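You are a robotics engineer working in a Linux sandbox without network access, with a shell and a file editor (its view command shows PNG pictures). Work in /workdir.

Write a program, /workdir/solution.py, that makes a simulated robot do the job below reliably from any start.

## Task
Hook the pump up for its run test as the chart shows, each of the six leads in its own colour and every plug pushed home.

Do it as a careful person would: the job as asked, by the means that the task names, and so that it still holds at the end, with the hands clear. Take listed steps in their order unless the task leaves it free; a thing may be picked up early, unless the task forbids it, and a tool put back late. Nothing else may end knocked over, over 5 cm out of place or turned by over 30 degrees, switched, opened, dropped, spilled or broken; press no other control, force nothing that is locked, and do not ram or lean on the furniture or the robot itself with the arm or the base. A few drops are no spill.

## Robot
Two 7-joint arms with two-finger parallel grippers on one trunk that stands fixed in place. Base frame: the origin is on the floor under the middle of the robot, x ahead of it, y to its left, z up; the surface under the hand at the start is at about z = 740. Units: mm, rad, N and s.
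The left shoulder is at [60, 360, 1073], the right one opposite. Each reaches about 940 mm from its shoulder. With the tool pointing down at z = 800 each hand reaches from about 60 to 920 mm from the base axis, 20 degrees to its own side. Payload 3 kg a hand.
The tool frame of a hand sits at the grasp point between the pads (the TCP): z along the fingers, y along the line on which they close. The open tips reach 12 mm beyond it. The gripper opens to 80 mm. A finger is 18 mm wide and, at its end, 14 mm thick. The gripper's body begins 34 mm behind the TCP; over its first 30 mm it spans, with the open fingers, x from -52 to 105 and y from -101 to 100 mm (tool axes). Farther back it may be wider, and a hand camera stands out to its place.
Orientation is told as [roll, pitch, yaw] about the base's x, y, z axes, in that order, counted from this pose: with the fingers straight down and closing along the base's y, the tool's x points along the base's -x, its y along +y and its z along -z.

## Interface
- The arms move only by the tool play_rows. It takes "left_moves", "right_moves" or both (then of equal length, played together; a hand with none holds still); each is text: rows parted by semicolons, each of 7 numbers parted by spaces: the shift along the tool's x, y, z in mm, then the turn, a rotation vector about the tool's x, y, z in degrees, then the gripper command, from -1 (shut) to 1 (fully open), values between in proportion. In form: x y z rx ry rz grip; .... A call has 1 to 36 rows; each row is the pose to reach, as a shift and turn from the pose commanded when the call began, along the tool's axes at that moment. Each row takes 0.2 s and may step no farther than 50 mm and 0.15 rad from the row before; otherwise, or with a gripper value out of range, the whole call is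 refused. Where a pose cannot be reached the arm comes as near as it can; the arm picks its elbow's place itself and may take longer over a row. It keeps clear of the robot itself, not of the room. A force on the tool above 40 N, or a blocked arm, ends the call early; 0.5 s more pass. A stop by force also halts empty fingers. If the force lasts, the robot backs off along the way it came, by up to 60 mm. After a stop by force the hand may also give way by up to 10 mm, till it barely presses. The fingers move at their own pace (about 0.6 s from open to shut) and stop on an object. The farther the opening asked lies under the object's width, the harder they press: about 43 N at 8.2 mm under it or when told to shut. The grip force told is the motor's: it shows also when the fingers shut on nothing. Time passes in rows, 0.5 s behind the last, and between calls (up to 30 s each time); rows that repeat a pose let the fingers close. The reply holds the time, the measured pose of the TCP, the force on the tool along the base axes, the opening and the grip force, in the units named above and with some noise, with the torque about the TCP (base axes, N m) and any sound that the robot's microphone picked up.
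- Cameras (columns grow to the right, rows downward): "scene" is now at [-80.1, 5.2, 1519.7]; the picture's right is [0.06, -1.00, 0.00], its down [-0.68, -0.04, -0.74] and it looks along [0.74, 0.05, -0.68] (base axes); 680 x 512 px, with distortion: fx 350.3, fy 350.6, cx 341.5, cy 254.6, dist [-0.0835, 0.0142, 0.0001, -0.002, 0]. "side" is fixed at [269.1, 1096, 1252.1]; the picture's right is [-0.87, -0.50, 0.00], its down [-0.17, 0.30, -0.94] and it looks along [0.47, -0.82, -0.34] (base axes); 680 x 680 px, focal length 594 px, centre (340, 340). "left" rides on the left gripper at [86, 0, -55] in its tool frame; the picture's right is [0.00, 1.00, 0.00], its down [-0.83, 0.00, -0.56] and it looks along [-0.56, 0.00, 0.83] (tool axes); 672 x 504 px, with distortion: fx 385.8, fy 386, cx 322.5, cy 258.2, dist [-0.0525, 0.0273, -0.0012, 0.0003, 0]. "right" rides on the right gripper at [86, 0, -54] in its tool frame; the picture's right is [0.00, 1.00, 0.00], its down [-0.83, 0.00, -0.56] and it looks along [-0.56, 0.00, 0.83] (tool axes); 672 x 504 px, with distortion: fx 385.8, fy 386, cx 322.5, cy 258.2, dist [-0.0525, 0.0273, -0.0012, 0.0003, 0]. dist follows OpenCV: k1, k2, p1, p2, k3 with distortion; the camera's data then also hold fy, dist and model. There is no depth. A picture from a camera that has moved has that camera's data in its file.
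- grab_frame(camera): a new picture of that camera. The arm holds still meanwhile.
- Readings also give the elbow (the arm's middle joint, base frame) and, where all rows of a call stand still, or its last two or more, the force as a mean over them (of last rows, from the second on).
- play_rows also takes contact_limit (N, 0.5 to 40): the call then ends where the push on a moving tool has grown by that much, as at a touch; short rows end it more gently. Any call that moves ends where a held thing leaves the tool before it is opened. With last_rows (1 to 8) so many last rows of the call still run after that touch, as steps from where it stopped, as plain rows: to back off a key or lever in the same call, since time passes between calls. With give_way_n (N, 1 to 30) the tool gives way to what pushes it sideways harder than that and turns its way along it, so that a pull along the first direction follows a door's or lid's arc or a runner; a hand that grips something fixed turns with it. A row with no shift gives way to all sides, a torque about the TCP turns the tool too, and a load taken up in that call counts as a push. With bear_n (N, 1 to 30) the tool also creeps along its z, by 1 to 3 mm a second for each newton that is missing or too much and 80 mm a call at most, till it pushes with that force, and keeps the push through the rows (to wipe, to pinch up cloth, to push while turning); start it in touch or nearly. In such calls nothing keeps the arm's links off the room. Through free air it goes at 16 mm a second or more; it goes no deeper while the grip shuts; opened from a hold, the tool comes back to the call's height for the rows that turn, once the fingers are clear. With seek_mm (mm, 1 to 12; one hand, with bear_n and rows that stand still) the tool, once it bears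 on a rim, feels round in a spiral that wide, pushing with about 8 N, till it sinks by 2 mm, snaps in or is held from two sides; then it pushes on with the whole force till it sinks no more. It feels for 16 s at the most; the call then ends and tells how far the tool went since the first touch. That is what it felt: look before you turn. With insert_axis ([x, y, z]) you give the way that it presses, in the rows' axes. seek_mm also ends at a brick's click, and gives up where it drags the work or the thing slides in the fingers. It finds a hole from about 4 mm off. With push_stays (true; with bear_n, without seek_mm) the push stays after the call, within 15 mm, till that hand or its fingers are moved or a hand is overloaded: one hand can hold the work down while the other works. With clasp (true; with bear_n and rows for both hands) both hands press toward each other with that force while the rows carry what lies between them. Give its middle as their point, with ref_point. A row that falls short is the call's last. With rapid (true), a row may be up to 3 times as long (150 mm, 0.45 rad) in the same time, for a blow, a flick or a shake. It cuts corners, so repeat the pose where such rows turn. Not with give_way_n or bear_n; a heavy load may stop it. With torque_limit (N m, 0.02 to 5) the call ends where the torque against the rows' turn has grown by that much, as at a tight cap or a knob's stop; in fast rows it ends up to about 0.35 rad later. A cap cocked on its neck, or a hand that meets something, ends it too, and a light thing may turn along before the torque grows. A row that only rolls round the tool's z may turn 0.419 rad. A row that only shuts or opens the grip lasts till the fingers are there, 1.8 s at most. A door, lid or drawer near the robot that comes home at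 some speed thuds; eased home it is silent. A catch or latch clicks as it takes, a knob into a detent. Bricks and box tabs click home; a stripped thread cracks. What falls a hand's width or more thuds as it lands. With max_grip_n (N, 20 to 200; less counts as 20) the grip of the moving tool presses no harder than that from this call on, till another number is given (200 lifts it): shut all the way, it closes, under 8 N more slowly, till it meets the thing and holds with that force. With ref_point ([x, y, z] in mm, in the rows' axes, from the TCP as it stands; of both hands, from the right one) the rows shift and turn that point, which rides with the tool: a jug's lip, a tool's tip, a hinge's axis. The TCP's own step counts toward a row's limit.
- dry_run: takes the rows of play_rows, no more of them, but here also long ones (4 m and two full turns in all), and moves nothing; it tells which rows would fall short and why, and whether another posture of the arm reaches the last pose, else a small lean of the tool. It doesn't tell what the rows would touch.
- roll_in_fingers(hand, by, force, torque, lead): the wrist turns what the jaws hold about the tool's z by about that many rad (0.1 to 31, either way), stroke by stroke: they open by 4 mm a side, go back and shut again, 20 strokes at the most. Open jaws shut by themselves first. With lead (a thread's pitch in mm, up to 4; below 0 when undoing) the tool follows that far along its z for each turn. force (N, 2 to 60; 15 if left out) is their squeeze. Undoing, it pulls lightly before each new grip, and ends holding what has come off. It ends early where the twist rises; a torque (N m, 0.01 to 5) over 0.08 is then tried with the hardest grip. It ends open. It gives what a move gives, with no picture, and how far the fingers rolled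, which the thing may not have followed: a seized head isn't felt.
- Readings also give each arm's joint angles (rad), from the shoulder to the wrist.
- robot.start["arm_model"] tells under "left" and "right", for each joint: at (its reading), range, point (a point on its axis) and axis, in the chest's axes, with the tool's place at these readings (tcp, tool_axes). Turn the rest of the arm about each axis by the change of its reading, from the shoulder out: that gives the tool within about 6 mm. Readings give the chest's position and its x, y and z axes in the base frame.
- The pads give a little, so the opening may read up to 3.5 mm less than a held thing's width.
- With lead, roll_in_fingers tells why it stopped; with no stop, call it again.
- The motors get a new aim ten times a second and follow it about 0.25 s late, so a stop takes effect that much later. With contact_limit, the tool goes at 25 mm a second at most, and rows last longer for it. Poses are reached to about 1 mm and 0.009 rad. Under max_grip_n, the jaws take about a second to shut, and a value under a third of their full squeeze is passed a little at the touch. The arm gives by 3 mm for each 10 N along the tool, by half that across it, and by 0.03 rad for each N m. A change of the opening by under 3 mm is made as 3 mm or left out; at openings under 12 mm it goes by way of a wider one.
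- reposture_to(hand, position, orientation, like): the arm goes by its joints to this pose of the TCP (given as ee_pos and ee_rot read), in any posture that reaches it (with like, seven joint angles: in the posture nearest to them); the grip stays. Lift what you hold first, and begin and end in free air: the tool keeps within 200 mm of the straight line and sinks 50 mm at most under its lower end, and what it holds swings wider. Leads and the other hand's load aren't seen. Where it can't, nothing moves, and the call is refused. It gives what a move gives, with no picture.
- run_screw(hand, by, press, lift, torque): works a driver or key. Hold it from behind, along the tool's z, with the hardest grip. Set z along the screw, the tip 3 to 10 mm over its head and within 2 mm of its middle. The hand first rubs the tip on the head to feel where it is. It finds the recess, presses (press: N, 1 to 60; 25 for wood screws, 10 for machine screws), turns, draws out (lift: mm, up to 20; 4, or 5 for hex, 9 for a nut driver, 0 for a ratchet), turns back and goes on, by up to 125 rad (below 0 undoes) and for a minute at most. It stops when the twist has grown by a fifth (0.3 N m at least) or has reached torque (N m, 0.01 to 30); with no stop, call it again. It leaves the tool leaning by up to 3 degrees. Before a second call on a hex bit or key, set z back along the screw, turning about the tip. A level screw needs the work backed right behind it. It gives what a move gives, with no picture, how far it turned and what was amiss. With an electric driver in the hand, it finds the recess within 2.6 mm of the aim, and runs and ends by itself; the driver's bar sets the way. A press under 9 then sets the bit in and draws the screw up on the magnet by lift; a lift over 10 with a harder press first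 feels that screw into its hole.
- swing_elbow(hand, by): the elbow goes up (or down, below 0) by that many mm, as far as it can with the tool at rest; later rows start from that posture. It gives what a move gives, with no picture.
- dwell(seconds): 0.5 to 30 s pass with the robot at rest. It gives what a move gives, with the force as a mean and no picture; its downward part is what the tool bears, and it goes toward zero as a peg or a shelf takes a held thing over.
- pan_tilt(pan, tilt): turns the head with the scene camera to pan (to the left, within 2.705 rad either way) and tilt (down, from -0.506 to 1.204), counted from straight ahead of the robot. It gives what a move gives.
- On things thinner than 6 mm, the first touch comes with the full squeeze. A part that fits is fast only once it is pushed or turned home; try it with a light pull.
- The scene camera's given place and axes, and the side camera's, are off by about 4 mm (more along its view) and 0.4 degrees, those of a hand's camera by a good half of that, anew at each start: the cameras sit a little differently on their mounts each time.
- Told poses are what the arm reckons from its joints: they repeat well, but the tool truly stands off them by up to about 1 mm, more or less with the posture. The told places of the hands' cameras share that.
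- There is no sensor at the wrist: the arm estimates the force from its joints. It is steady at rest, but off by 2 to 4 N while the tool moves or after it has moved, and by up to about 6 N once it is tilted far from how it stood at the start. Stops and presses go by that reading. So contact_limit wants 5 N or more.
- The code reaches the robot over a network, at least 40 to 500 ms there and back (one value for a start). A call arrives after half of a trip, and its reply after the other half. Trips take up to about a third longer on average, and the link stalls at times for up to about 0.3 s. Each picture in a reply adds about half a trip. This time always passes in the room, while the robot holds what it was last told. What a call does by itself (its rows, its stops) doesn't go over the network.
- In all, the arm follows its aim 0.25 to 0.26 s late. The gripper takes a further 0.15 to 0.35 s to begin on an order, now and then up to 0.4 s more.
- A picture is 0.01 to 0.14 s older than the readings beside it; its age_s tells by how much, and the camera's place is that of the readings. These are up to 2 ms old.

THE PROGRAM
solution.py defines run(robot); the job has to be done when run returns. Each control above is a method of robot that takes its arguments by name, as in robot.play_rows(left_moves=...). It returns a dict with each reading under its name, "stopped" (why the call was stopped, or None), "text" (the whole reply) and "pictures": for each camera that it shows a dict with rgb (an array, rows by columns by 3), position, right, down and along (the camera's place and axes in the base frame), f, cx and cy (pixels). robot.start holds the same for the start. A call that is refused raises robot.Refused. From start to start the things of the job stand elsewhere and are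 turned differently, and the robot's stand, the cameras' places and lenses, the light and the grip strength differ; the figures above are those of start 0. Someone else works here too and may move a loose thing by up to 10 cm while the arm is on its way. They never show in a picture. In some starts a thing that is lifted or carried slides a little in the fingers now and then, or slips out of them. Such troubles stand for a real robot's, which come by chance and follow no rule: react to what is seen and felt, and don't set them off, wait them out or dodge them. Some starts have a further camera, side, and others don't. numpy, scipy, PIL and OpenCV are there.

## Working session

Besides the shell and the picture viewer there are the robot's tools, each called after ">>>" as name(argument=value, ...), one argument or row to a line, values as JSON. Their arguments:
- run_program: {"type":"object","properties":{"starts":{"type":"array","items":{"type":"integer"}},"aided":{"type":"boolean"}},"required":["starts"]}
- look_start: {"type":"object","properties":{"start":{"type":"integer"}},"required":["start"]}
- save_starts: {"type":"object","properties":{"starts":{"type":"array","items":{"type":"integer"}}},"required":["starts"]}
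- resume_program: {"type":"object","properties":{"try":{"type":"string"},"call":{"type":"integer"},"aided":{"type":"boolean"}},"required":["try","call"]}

Start 0 reads:
time_s: 0.0
left_ee_pos: [583.6, 331.7, 1052.9]
left_ee_rot: [0.002, 0.002, 0.0]
left_force: [0.0, 0.0, 0.0]
left_torque: [0.0, 0.0, 0.0]
left_finger_gap: 80.0
left_finger_force: 0.0
left_joint angles: [0.042, -0.049, 0.014, 2.175, 0.0, 1.016, 0.054]
left_elbow: [127.0, 356.0, 1392.9]
right_ee_pos: [580.6, -178.2, 1076.0]
right_ee_rot: [0.0, 0.0, 0.002]
right_force: [0.0, 0.0, 0.0]
right_torque: [0.0, 0.0, 0.0]
right_finger_gap: 80.0
right_finger_force: 0.0
right_joint angles: [0.264, 0.007, 0.072, 2.047, 0.0, 1.087, 0.335]
right_elbow: [139.9, -331.9, 1387.9]
chest position: [-0.0, -0.1, 1072.9]
chest axes: [[1.0, 0.0004, 0.0], [-0.0004, 1.0, 0.0], [0.0, 0.0, 1.0]]
head pan, tilt: [0.063, 0.744]
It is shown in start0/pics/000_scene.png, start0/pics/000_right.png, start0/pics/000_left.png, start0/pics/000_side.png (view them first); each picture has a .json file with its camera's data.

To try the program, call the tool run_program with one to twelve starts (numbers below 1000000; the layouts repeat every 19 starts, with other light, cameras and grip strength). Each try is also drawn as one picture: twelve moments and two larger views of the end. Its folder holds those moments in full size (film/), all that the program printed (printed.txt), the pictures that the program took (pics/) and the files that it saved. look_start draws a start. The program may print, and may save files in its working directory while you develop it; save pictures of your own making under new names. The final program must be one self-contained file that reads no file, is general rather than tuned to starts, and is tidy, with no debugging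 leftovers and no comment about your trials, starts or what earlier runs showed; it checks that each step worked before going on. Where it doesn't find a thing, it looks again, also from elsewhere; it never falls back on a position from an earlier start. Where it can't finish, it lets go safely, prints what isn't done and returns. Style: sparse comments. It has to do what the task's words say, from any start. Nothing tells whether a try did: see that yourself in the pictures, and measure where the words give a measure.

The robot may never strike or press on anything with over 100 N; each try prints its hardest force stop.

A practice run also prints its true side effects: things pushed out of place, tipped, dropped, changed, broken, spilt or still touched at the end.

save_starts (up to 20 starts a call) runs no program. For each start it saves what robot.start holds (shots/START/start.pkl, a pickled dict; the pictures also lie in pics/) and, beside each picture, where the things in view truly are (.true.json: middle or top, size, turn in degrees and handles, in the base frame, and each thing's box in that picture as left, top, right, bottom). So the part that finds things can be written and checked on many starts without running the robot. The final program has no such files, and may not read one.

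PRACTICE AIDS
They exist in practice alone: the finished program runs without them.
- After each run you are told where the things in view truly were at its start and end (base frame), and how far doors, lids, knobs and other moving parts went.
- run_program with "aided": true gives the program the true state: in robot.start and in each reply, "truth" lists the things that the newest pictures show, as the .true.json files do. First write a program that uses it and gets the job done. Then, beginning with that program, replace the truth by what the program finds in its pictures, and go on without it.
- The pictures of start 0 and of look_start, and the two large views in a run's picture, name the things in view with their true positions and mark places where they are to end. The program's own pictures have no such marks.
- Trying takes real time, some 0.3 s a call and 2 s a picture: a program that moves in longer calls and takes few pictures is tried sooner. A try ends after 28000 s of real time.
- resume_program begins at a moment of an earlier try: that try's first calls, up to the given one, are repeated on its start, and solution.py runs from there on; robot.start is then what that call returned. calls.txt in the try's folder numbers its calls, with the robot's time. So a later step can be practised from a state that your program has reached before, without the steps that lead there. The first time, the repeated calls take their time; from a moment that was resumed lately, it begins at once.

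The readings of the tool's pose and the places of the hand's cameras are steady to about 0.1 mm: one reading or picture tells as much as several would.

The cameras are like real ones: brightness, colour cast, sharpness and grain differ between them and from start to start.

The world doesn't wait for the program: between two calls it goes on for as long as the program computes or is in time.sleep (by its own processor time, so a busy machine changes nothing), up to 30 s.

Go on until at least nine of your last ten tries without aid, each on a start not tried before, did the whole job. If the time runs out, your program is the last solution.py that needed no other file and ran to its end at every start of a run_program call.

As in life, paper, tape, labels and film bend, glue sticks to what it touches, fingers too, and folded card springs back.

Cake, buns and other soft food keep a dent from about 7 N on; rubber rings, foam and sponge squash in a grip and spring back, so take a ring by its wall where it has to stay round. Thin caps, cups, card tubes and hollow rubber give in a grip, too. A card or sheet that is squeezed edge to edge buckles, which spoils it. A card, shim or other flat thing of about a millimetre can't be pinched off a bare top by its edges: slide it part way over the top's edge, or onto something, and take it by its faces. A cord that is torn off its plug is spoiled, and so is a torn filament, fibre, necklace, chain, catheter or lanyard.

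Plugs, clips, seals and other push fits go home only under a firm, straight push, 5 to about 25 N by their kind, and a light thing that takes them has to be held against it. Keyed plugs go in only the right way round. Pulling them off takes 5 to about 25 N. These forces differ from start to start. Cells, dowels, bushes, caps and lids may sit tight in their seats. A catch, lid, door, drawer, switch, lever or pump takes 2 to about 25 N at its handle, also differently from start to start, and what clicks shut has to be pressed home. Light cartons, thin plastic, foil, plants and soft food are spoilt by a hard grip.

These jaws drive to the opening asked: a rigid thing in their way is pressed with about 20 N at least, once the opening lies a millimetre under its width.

```bash
cd /workdir; ls -laR . | head -50; nproc; free -g; python3 -c "import cv2, scipy, numpy; print(cv2.__version__, scipy.__version__, numpy.__version__)"; python3 --version; pip list 2>/dev/null
```

```text
.:
total 16
drwxr-xr-x  4 agent agent 4096 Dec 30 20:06 .
drwxr-xr-x 22 root  root  4096 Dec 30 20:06 ..
drwxr-xr-x  2 agent agent 4096 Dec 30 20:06 pics
drwxr-xr-x  3 agent agent 4096 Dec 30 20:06 start0

./pics:
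total 8
drwxr-xr-x 2 agent agent 4096 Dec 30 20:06 .
drwxr-xr-x 4 agent agent 4096 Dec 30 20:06 ..

./start0:
total 12
drwxr-xr-x 3 agent agent 4096 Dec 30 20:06 .
drwxr-xr-x 4 agent agent 4096 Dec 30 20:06 ..
drwxr-xr-x 2 agent agent 4096 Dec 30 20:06 pics

./start0/pics:
total 2100
drwxr-xr-x 2 agent agent   4096 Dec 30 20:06 .
drwxr-xr-x 3 agent agent   4096 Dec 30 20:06 ..
-rw-r--r-- 1 agent agent    272 Jan  1  1970 000_left.json
-rw-r--r-- 1 agent agent 461712 Jan  1  1970 000_left.png
-rw-r--r-- 1 agent agent    274 Jan  1  1970 000_right.json
-rw-r--r-- 1 agent agent 463762 Jan  1  1970 000_right.png
-rw-r--r-- 1 agent agent    271 Jan  1  1970 000_scene.json
-rw-r--r-- 1 agent agent 464211 Jan  1  1970 000_scene.png
-rw-r--r-- 1 agent agent    198 Jan  1  1970 000_side.json
-rw-r--r-- 1 agent agent 726204 Jan  1  1970 000_side.png
2
               total        used        free      shared  buff/cache   available
Mem:               3           0           3           0           0           3
Swap:              0           0           0
4.12.0 1.16.1 2.3.5
Python 3.13.15
```

View /workdir/start0/pics/000_scene.png

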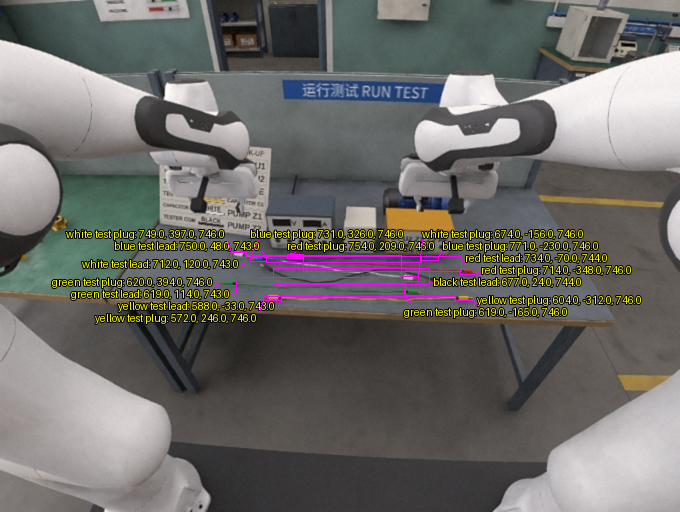

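View /workdir/start0/pics/000_right.png

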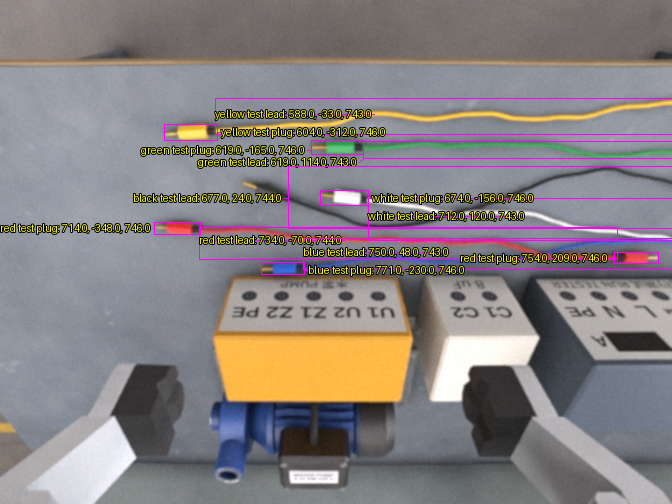

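View /workdir/start0/pics/000_left.png

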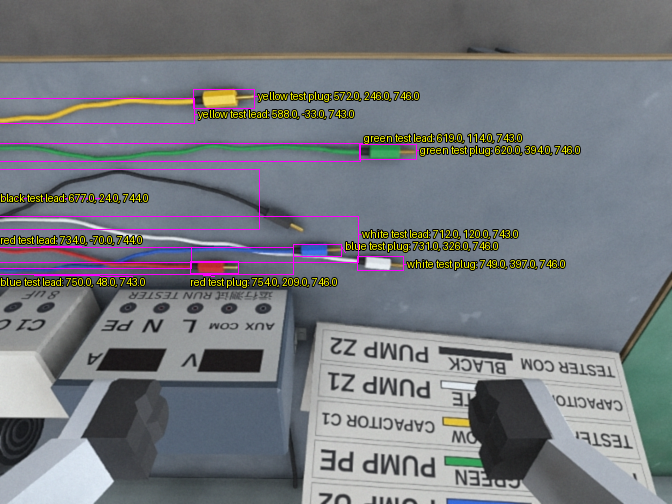

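View /workdir/start0/pics/000_side.png

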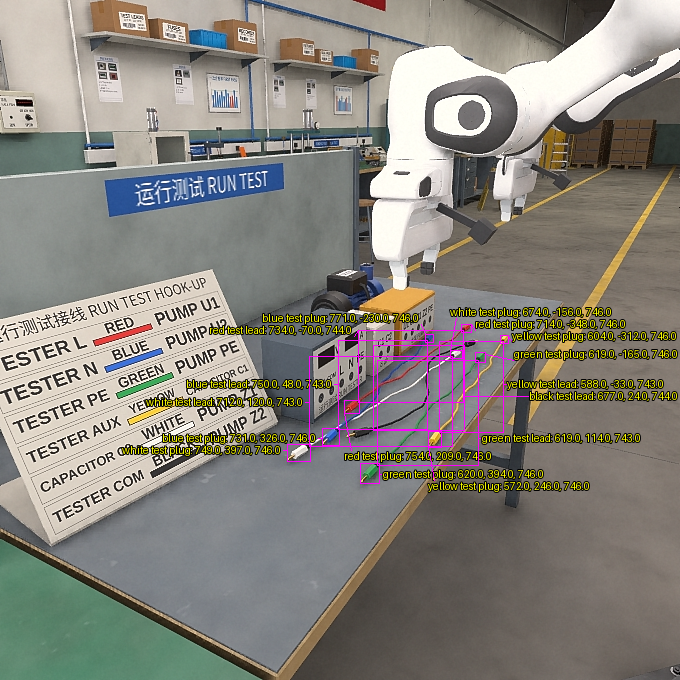

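>>> save_starts(
  starts=[0,1,2,3,4,5,6,7,8,9,10,11,12,13,14,15,16,17,18],
)

```text
shots/0: start.pkl, pics/000_scene.true.json, pics/000_right.true.json, pics/000_left.true.json, pics/000_side.true.json
shots/1: start.pkl, pics/000_scene.true.json, pics/000_right.true.json, pics/000_left.true.json, pics/000_side.true.json
shots/2: start.pkl, pics/000_scene.true.json, pics/000_right.true.json, pics/000_left.true.json, pics/000_side.true.json
shots/3: start.pkl, pics/000_scene.true.json, pics/000_right.true.json, pics/000_left.true.json, pics/000_side.true.json
shots/4: start.pkl, pics/000_scene.true.json, pics/000_right.true.json, pics/000_left.true.json, pics/000_side.true.json
shots/5: start.pkl, pics/000_scene.true.json, pics/000_right.true.json, pics/000_left.true.json, pics/000_side.true.json
shots/6: start.pkl, pics/000_scene.true.json, pics/000_right.true.json, pics/000_left.true.json, pics/000_side.true.json
shots/7: start.pkl, pics/000_scene.true.json, pics/000_right.true.json, pics/000_left.true.json, pics/000_side.true.json
shots/8: start.pkl, pics/000_scene.true.json, pics/000_right.true.json, pics/000_left.true.json, pics/000_side.true.json
shots/9: start.pkl, pics/000_scene.true.json, pics/000_right.true.json, pics/000_left.true.json, pics/000_side.true.json
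shots/10: start.pkl, pics/000_scene.true.json, pics/000_right.true.json, pics/000_left.true.json, pics/000_side.true.json
shots/11: start.pkl, pics/000_scene.true.json, pics/000_right.true.json, pics/000_left.true.json, pics/000_side.true.json
shots/12: start.pkl, pics/000_scene.true.json, pics/000_right.true.json, pics/000_left.true.json, pics/000_side.true.json
shots/13: start.pkl, pics/000_scene.true.json, pics/000_right.true.json, pics/000_left.true.json, pics/000_side.true.json
shots/14: start.pkl, pics/000_scene.true.json, pics/000_right.true.json, pics/000_left.true.json, pics/000_side.true.json
shots/15: start.pkl, pics/000_scene.true.json, pics/000_right.true.json, pics/000_left.true.json, pics/000_side.true.json
shots/16: start.pkl, pics/000_scene.true.json, pics/000_right.true.json, pics/000_left.true.json, pics/000_side.true.json
shots/17: start.pkl, pics/000_scene.true.json, pics/000_right.true.json, pics/000_left.true.json, pics/000_side.true.json
shots/18: start.pkl, pics/000_scene.true.json, pics/000_right.true.json, pics/000_left.true.json, pics/000_side.true.json
```

```bash
cd /workdir; cat start0/pics/*.json
```

```text
{"position": [497.5, 331.3, 1107.3], "right": [-0.0005, 1.0, 0.0002], "down": [0.8275, 0.0003, 0.5615], "along": [0.5615, 0.0005, -0.8275], "f": 385.8, "cx": 322.5, "cy": 258.2, "fy": 386.0, "dist": [-0.0525, 0.0273, -0.0012, 0.0003, 0], "model": "radial", "age_s": 0.048}{"position": [494.6, -178.2, 1130.7], "right": [-0.0022, 1.0, -0.0006], "down": [0.8266, 0.0021, 0.5629], "along": [0.5629, 0.0007, -0.8266], "f": 385.8, "cx": 322.5, "cy": 258.2, "fy": 386.0, "dist": [-0.0525, 0.0273, -0.0012, 0.0003, 0], "model": "radial", "age_s": 0.027}{"position": [-80.1, 5.2, 1519.7], "right": [0.0626, -0.998, 0.0], "down": [-0.6751, -0.0423, -0.7366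], "along": [0.7351, 0.0461, -0.6764], "f": 350.3, "cx": 341.5, "cy": 254.6, "fy": 350.6, "dist": [-0.0835, 0.0142, 0.0001, -0.002, 0], "model": "radial", "age_s": 0.039}{"position": [269.1, 1096.0, 1252.1], "right": [-0.8678, -0.4969, 0.0], "down": [-0.1704, 0.2976, -0.9394], "along": [0.4668, -0.8152, -0.3429], "f": 594.4, "cx": 340.0, "cy": 340.0, "age_s": 0.077}
```

```bash
cd /workdir; ls shots/0 shots/0/pics; cat shots/0/pics/000_scene.true.json; echo; cat shots/0/pics/000_right.true.json; echo; python3 -c "
import pickle
s=pickle.load(open('shots/0/start.pkl','rb'))
for k,v in s.items():
    if k=='pictures':
        for c,p in v.items(): print(c,{a:(b if a!='rgb' else b.shape) for a,b in p.items()})
    else: print(k,':',v)
"
```

```text
shots/0:
pics
start.pkl

shots/0/pics:
000_left.json
000_left.png
000_left.true.json
000_right.json
000_right.png
000_right.true.json
000_scene.json
000_scene.png
000_scene.true.json
000_side.json
000_side.png
000_side.true.json
{"time_s": 0.0, "things": [{"name": "red test lead", "centre": [734.0, -70.0, 744.0], "corners": [[716.0, -324.0, 746.0], [716.0, -324.0, 746.0], [753.0, 184.0, 746.0], [753.0, 184.0, 746.0]], "top_z": 746.0, "box": [303, 256, 461, 271]}, {"name": "red test plug", "centre": [754.0, 209.0, 746.0], "size": [14.0, 12.0, 53.0], "yaw": -1.0, "tilt": 90, "foot_top_z": [740.0, 752.0], "box": [287, 254, 303, 258]}, {"name": "red test plug", "centre": [714.0, -348.0, 746.0], "size": [14.0, 12.0, 53.0], "yaw": 175.0, "tilt": 90, "foot_top_z": [740.0, 752.0], "box": [460, 269, 477, 274]}, {"name": "blue test lead", "centre": [750.0, 48.0, 743.0], "corners": [[732.0, 302.0, 747.0], [769.0, -205.0, 746.0], [769.0, -205.0, 746.0], [732.0, 302.0, 747.0]], "top_z": 747.0, "box": [266, 256, 421, 262]}, {"name": "blue test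 plug", "centre": [731.0, 326.0, 746.0], "size": [14.0, 12.0, 53.0], "yaw": 2.0, "tilt": 89, "foot_top_z": [740.0, 753.0], "box": [250, 256, 266, 261]}, {"name": "blue test plug", "centre": [771.0, -230.0, 746.0], "size": [14.0, 12.0, 53.0], "yaw": -177.0, "tilt": 90, "foot_top_z": [740.0, 752.0], "box": [421, 256, 438, 260]}, {"name": "green test lead", "centre": [619.0, 114.0, 743.0], "corners": [[620.0, 369.0, 746.0], [619.0, -141.0, 746.0], [619.0, -141.0, 746.0], [620.0, 369.0, 746.0]], "top_z": 746.0, "box": [236, 283, 405, 293]}, {"name": "green test plug", "centre": [620.0, 394.0, 746.0], "size": [14.0, 12.0, 53.0], "yaw": 0.0, "tilt": 90, "foot_top_z": [740.0, 752.0], "box": [219, 281, 236, 285]}, {"name": "green test plug", "centre": [619.0, -165.0, 746.0], "size": [14.0, 12.0, 53.0], "yaw": 180.0, "tilt": 90, "foot_top_z": [740.0, 752.0], "box": [404, 289, 423, 295]}, {"name": "yellow test lead", "centre": [588.0, -33.0, 743.0], "corners": [[573.0, 221.0, 746.0], [602.0, -288.0, 746.0], [602.0, -288.0, 746.0], [573.0, 221.0, 746.0]], "top_z": 746.0, "box": [281, 296, 455, 301]}, {"name": "yellow test plug", "centre": [572.0, 246.0, 746.0], "size": [14.0, 12.0, 53.0], "yaw": 3.0, "tilt": 90, "foot_top_z": [740.0, 752.0], "box": [263, 296, 281, 300]}, {"name": "yellow test plug", "centre": [604.0, -312.0, 746.0], "size": [14.0, 12.0, 53.0], "yaw": -177.0, "tilt": 90, "foot_top_z": [740.0, 752.0], "box": [455, 295, 473, 300]}, {"name": "white test lead", "centre": [712.0, 120.0, 743.0], "corners": [[678.0, -132.0, 746.0], [678.0, -132.0, 746.0], [746.0, 373.0, 746.0], [746.0, 373.0, 746.0]], "top_z": 746.0, "box": [245, 255, 401, 277]}, {"name": "white test plug", "centre": [749.0, 397.0, 746.0], "size": [14.0, 12.0, 53.0], "yaw": -7.0, "tilt": 90, "foot_top_z":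 [740.0, 752.0], "box": [231, 252, 246, 257]}, {"name": "white test plug", "centre": [674.0, -156.0, 746.0], "size": [14.0, 12.0, 53.0], "yaw": 172.0, "tilt": 90, "foot_top_z": [740.0, 752.0], "box": [401, 276, 418, 281]}, {"name": "black test lead", "centre": [677.0, 24.0, 744.0], "corners": [[681.0, 267.0, 746.0], [676.0, -219.0, 746.0], [676.0, -219.0, 746.0], [681.0, 267.0, 746.0]], "top_z": 746.0, "box": [273, 268, 429, 284]}]}
{"time_s": 0.0, "things": [{"name": "red test lead", "centre": [734.0, -70.0, 744.0], "corners": [[716.0, -324.0, 746.0], [716.0, -324.0, 746.0], [753.0, 184.0, 746.0], [753.0, 184.0, 746.0]], "top_z": 746.0, "box": [199, 227, 617, 259]}, {"name": "red test plug", "centre": [754.0, 209.0, 746.0], "size": [14.0, 12.0, 53.0], "yaw": -1.0, "tilt": 90, "foot_top_z": [740.0, 752.0], "box": [614, 252, 658, 263]}, {"name": "red test plug", "centre": [714.0, -348.0, 746.0], "size": [14.0, 12.0, 53.0], "yaw": 175.0, "tilt": 90, "foot_top_z": [740.0, 752.0], "box": [154, 222, 200, 234]}, {"name": "blue test lead", "centre": [750.0, 48.0, 743.0], "corners": [[732.0, 302.0, 747.0], [769.0, -205.0, 746.0], [769.0, -205.0, 746.0], [732.0, 302.0, 747.0]], "top_z": 747.0, "box": [303, 238, 675, 269]}, {"name": "blue test plug", "centre": [731.0, 326.0, 746.0], "size": [14.0, 12.0, 53.0], "yaw": 2.0, "tilt": 89, "foot_top_z": [740.0, 753.0]}, {"name": "blue test plug", "centre": [771.0, -230.0, 746.0], "size": [14.0, 12.0, 53.0], "yaw": -177.0, "tilt": 90, "foot_top_z": [740.0, 752.0], "box": [261, 262, 304, 274]}, {"name": "green test lead", "centre": [619.0, 114.0, 743.0], "corners": [[620.0, 369.0, 746.0], [619.0, -141.0, 746.0], [619.0, -141.0, 746.0], [620.0, 369.0, 746.0]], "top_z": 746.0, "box": [363, 141, 675, 158]}, {"name": "green test plug", "centre":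 [620.0, 394.0, 746.0], "size": [14.0, 12.0, 53.0], "yaw": 0.0, "tilt": 90, "foot_top_z": [740.0, 752.0]}, {"name": "green test plug", "centre": [619.0, -165.0, 746.0], "size": [14.0, 12.0, 53.0], "yaw": 180.0, "tilt": 90, "foot_top_z": [740.0, 752.0], "box": [311, 140, 363, 154]}, {"name": "yellow test lead", "centre": [588.0, -33.0, 743.0], "corners": [[573.0, 221.0, 746.0], [602.0, -288.0, 746.0], [602.0, -288.0, 746.0], [573.0, 221.0, 746.0]], "top_z": 746.0, "box": [215, 98, 675, 134]}, {"name": "yellow test plug", "centre": [572.0, 246.0, 746.0], "size": [14.0, 12.0, 53.0], "yaw": 3.0, "tilt": 90, "foot_top_z": [740.0, 752.0]}, {"name": "yellow test plug", "centre": [604.0, -312.0, 746.0], "size": [14.0, 12.0, 53.0], "yaw": -177.0, "tilt": 90, "foot_top_z": [740.0, 752.0], "box": [164, 124, 217, 140]}, {"name": "white test lead", "centre": [712.0, 120.0, 743.0], "corners": [[678.0, -132.0, 746.0], [678.0, -132.0, 746.0], [746.0, 373.0, 746.0], [746.0, 373.0, 746.0]], "top_z": 746.0, "box": [368, 198, 675, 240]}, {"name": "white test plug", "centre": [749.0, 397.0, 746.0], "size": [14.0, 12.0, 53.0], "yaw": -7.0, "tilt": 90, "foot_top_z": [740.0, 752.0]}, {"name": "white test plug", "centre": [674.0, -156.0, 746.0], "size": [14.0, 12.0, 53.0], "yaw": 172.0, "tilt": 90, "foot_top_z": [740.0, 752.0], "box": [320, 190, 368, 205]}, {"name": "black test lead", "centre": [677.0, 24.0, 744.0], "corners": [[681.0, 267.0, 746.0], [676.0, -219.0, 746.0], [676.0, -219.0, 746.0], [681.0, 267.0, 746.0]], "top_z": 746.0, "box": [288, 166, 675, 228]}]}
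stopped : None
text : time_s: 0.0
left_ee_pos: [583.6, 331.7, 1052.9]
left_ee_rot: [0.002, 0.002, 0.0]
left_force: [0.0, 0.0, 0.0]
left_torque: [0.0, 0.0, 0.0]
left_finger_gap: 80.0
left_finger_force: 0.0
left_joint angles: [0.042, -0.049, 0.014, 2.175, 0.0, 1.016, 0.054]
left_elbow: [127.0, 356.0, 1392.9]
right_ee_pos: [580.6, -178.2, 1076.0]
right_ee_rot: [0.0, 0.0, 0.002]
right_force: [0.0, 0.0, 0.0]
right_torque: [0.0, 0.0, 0.0]
right_finger_gap: 80.0
right_finger_force: 0.0
right_joint angles: [0.264, 0.007, 0.072, 2.047, 0.0, 1.087, 0.335]
right_elbow: [139.9, -331.9, 1387.9]
chest position: [-0.0, -0.1, 1072.9]
chest axes: [[1.0, 0.0004, 0.0], [-0.0004, 1.0, 0.0], [0.0, 0.0, 1.0]]
head pan, tilt: [0.063, 0.744]
time_s : 0.0
left_ee_pos : [583.6, 331.7, 1052.9]
left_ee_rot : [0.002, 0.002, 0.0]
left_force : [0.0, 0.0, 0.0]
left_torque : [0.0, 0.0, 0.0]
left_finger_gap : 80.0
left_finger_force : 0.0
left_joint angles : [0.042, -0.049, 0.014, 2.175, 0.0, 1.016, 0.054]
left_elbow : [127.0, 356.0, 1392.9]
right_ee_pos : [580.6, -178.2, 1076.0]
right_ee_rot : [0.0, 0.0, 0.002]
right_force : [0.0, 0.0, 0.0]
right_torque : [0.0, 0.0, 0.0]
right_finger_gap : 80.0
right_finger_force : 0.0
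right_joint angles : [0.264, 0.007, 0.072, 2.047, 0.0, 1.087, 0.335]
right_elbow : [139.9, -331.9, 1387.9]
chest position : [-0.0, -0.1, 1072.9]
chest axes : [[1.0, 0.0004, 0.0], [-0.0004, 1.0, 0.0], [0.0, 0.0, 1.0]]
head pan, tilt : [0.063, 0.744]
scene {'position': array([ -80.1,    5.2, 1519.7]), 'right': array([ 0.0626, -0.998 ,  0.    ]), 'down': array([-0.6751, -0.0423, -0.7366]), 'along': array([ 0.7351,  0.0461, -0.6764]), 'f': 350.3, 'cx': 341.5, 'cy': 254.6, 'fy': 350.6, 'dist': array([-0.0835,  0.0142,  0.0001, -0.002 ,  0.    ]), 'model': 'radial', 'age_s': 0.039, 'rgb': (512, 680, 3)}
right {'position': array([ 494.6, -178.2, 1130.7]), 'right': array([-2.2e-03,  1.0e+00, -6.0e-04]), 'down': array([0.8266, 0.0021, 0.5629]), 'along': array([ 5.629e-01,  7.000e-04, -8.266e-01]), 'f': 385.8, 'cx': 322.5, 'cy': 258.2, 'fy': 386.0, 'dist': array([-0.0525,  0.0273, -0.0012,  0.0003,  0.    ]), 'model': 'radial', 'age_s': 0.027, 'rgb': (504, 672, 3)}
left {'position': array([ 497.5,  331.3, 1107.3]), 'right': array([-5.e-04,  1.e+00,  2.e-04]), 'down': array([8.275e-01, 3.000e-04, 5.615e-01]), 'along': array([ 5.615e-01,  5.000e-04, -8.275e-01]), 'f': 385.8, 'cx': 322.5, 'cy': 258.2, 'fy': 386.0, 'dist': array([-0.0525,  0.0273, -0.0012,  0.0003,  0.    ]), 'model': 'radial', 'age_s': 0.048, 'rgb': (504, 672, 3)}
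side {'position': array([ 269.1, 1096. , 1252.1]), 'right': array([-0.8678, -0.4969,  0.    ]), 'down': array([-0.1704,  0.2976, -0.9394]), 'along': array([ 0.4668, -0.8152, -0.3429]), 'f': 594.4, 'cx': 340.0, 'cy': 340.0, 'age_s': 0.077, 'rgb': (680, 680, 3)}
arm_model : {'left': {'at': [0.04136, -0.04817, 0.01326, 2.17555, -0.00017, 1.01543, 0.05376], 'range': [[-2.86234, 2.86234], [-1.72788, 1.72788], [-2.86234, 2.86234], [0.10472, 3.03687], [-2.86234, 2.86234], [-0.57596, 3.12414], [-3.64774, 2.07694]], 'point': [[60.0, 360.0, 0.0], [60.0, 360.0, 0.0], [44.8, 360.6, 315.6], [127.1, 356.1, 319.6], [496.2, 336.0, 186.8], [496.2, 336.0, 186.8], [583.9, 331.3, 79.7]], 'axis': [[0.0, 0.0, -1.0], [0.0414, 0.9991, 0.0], [0.0481, -0.002, -0.9988], [0.0547, 0.9985, 0.0006], [-0.8478, 0.0461, 0.5282], [0.0548, 0.9985, 0.0008], [0.001, -0.0009, 1.0]], 'slides': [False, False, False, False, False, False, False], 'tcp': [583.8, 331.3, -20.3], 'tool_axes': [[-1.0, 0.0011, 0.001], [0.0011, 1.0, 0.0009], [-0.001, 0.0009, -1.0]]}, 'right': {'at': [0.26354, 0.00716, 0.07191, 2.0471, -0.0007, 1.08664, 0.33528], 'range': [[-2.86234, 2.86234], [-1.72788, 1.72788], [-2.86234, 2.86234], [0.10472, 3.03687], [-2.86234, 2.86234], [-0.57596, 3.12414], [-3.64774, 2.07694]], 'point': [[60.0, -360.0, 0.0], [60.0, -360.0, 0.0], [62.2, -359.4, 316.0], [140.1, -332.2, 315.4], [497.3, -207.6, 210.0], [497.3, -207.6, 210.0], [580.5, -178.6, 103.1]], 'axis': [[0.0, 0.0, 1.0], [-0.2606, 0.9655, 0.0], [0.0068, 0.0018, 1.0], [-0.3293, 0.9442, 0.0005], [0.836, 0.2918, -0.4647], [-0.3297, 0.9441, -0.0001], [0.0008, 0.0002, -1.0]], 'slides': [False, False, False, False, False, False, False], 'tcp': [580.5, -178.5, 3.1], 'tool_axes': [[-1.0, -0.0007, -0.0008], [-0.0007, 1.0, 0.0002], [0.0008, 0.0002, -1.0]]}}
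```

```bash
cd /workdir; mkdir -p v; cat > mont.py <<'E'
import sys,cv2,numpy as np
def mont(files,out,cols=3,scale=1.0,labels=None):
    ims=[cv2.imread(f) if isinstance(f,str) else f for f in files]
    h=max(i.shape[0] for i in ims);w=max(i.shape[1] for i in ims)
    rows=(len(ims)+cols-1)//cols
    M=np.zeros((rows*h,cols*w,3),np.uint8)
    for k,i in enumerate(ims):
        i=i.copy()
        if labels: cv2.putText(i,str(labels[k]),(5,20),0,0.7,(0,255,255),2)
        M[k//cols*h:k//cols*h+i.shape[0],k%cols*w:k%cols*w+i.shape[1]]=i
    if scale!=1: M=cv2.resize(M,None,fx=scale,fy=scale,interpolation=cv2.INTER_AREA if scale<1 else cv2.INTER_CUBIC)
    cv2.imwrite(out,M)
E
python3 -c "
from mont import *
for k,(a,b) in enumerate([(0,9),(9,19)]):
    ims=[cv2.imread(f'shots/{i}/pics/000_scene.png')[60:400] for i in range(a,b)]
    mont(ims,f'v/scene{k}.png',cols=3,labels=list(range(a,b)))
"
```

```text
(no output)
```

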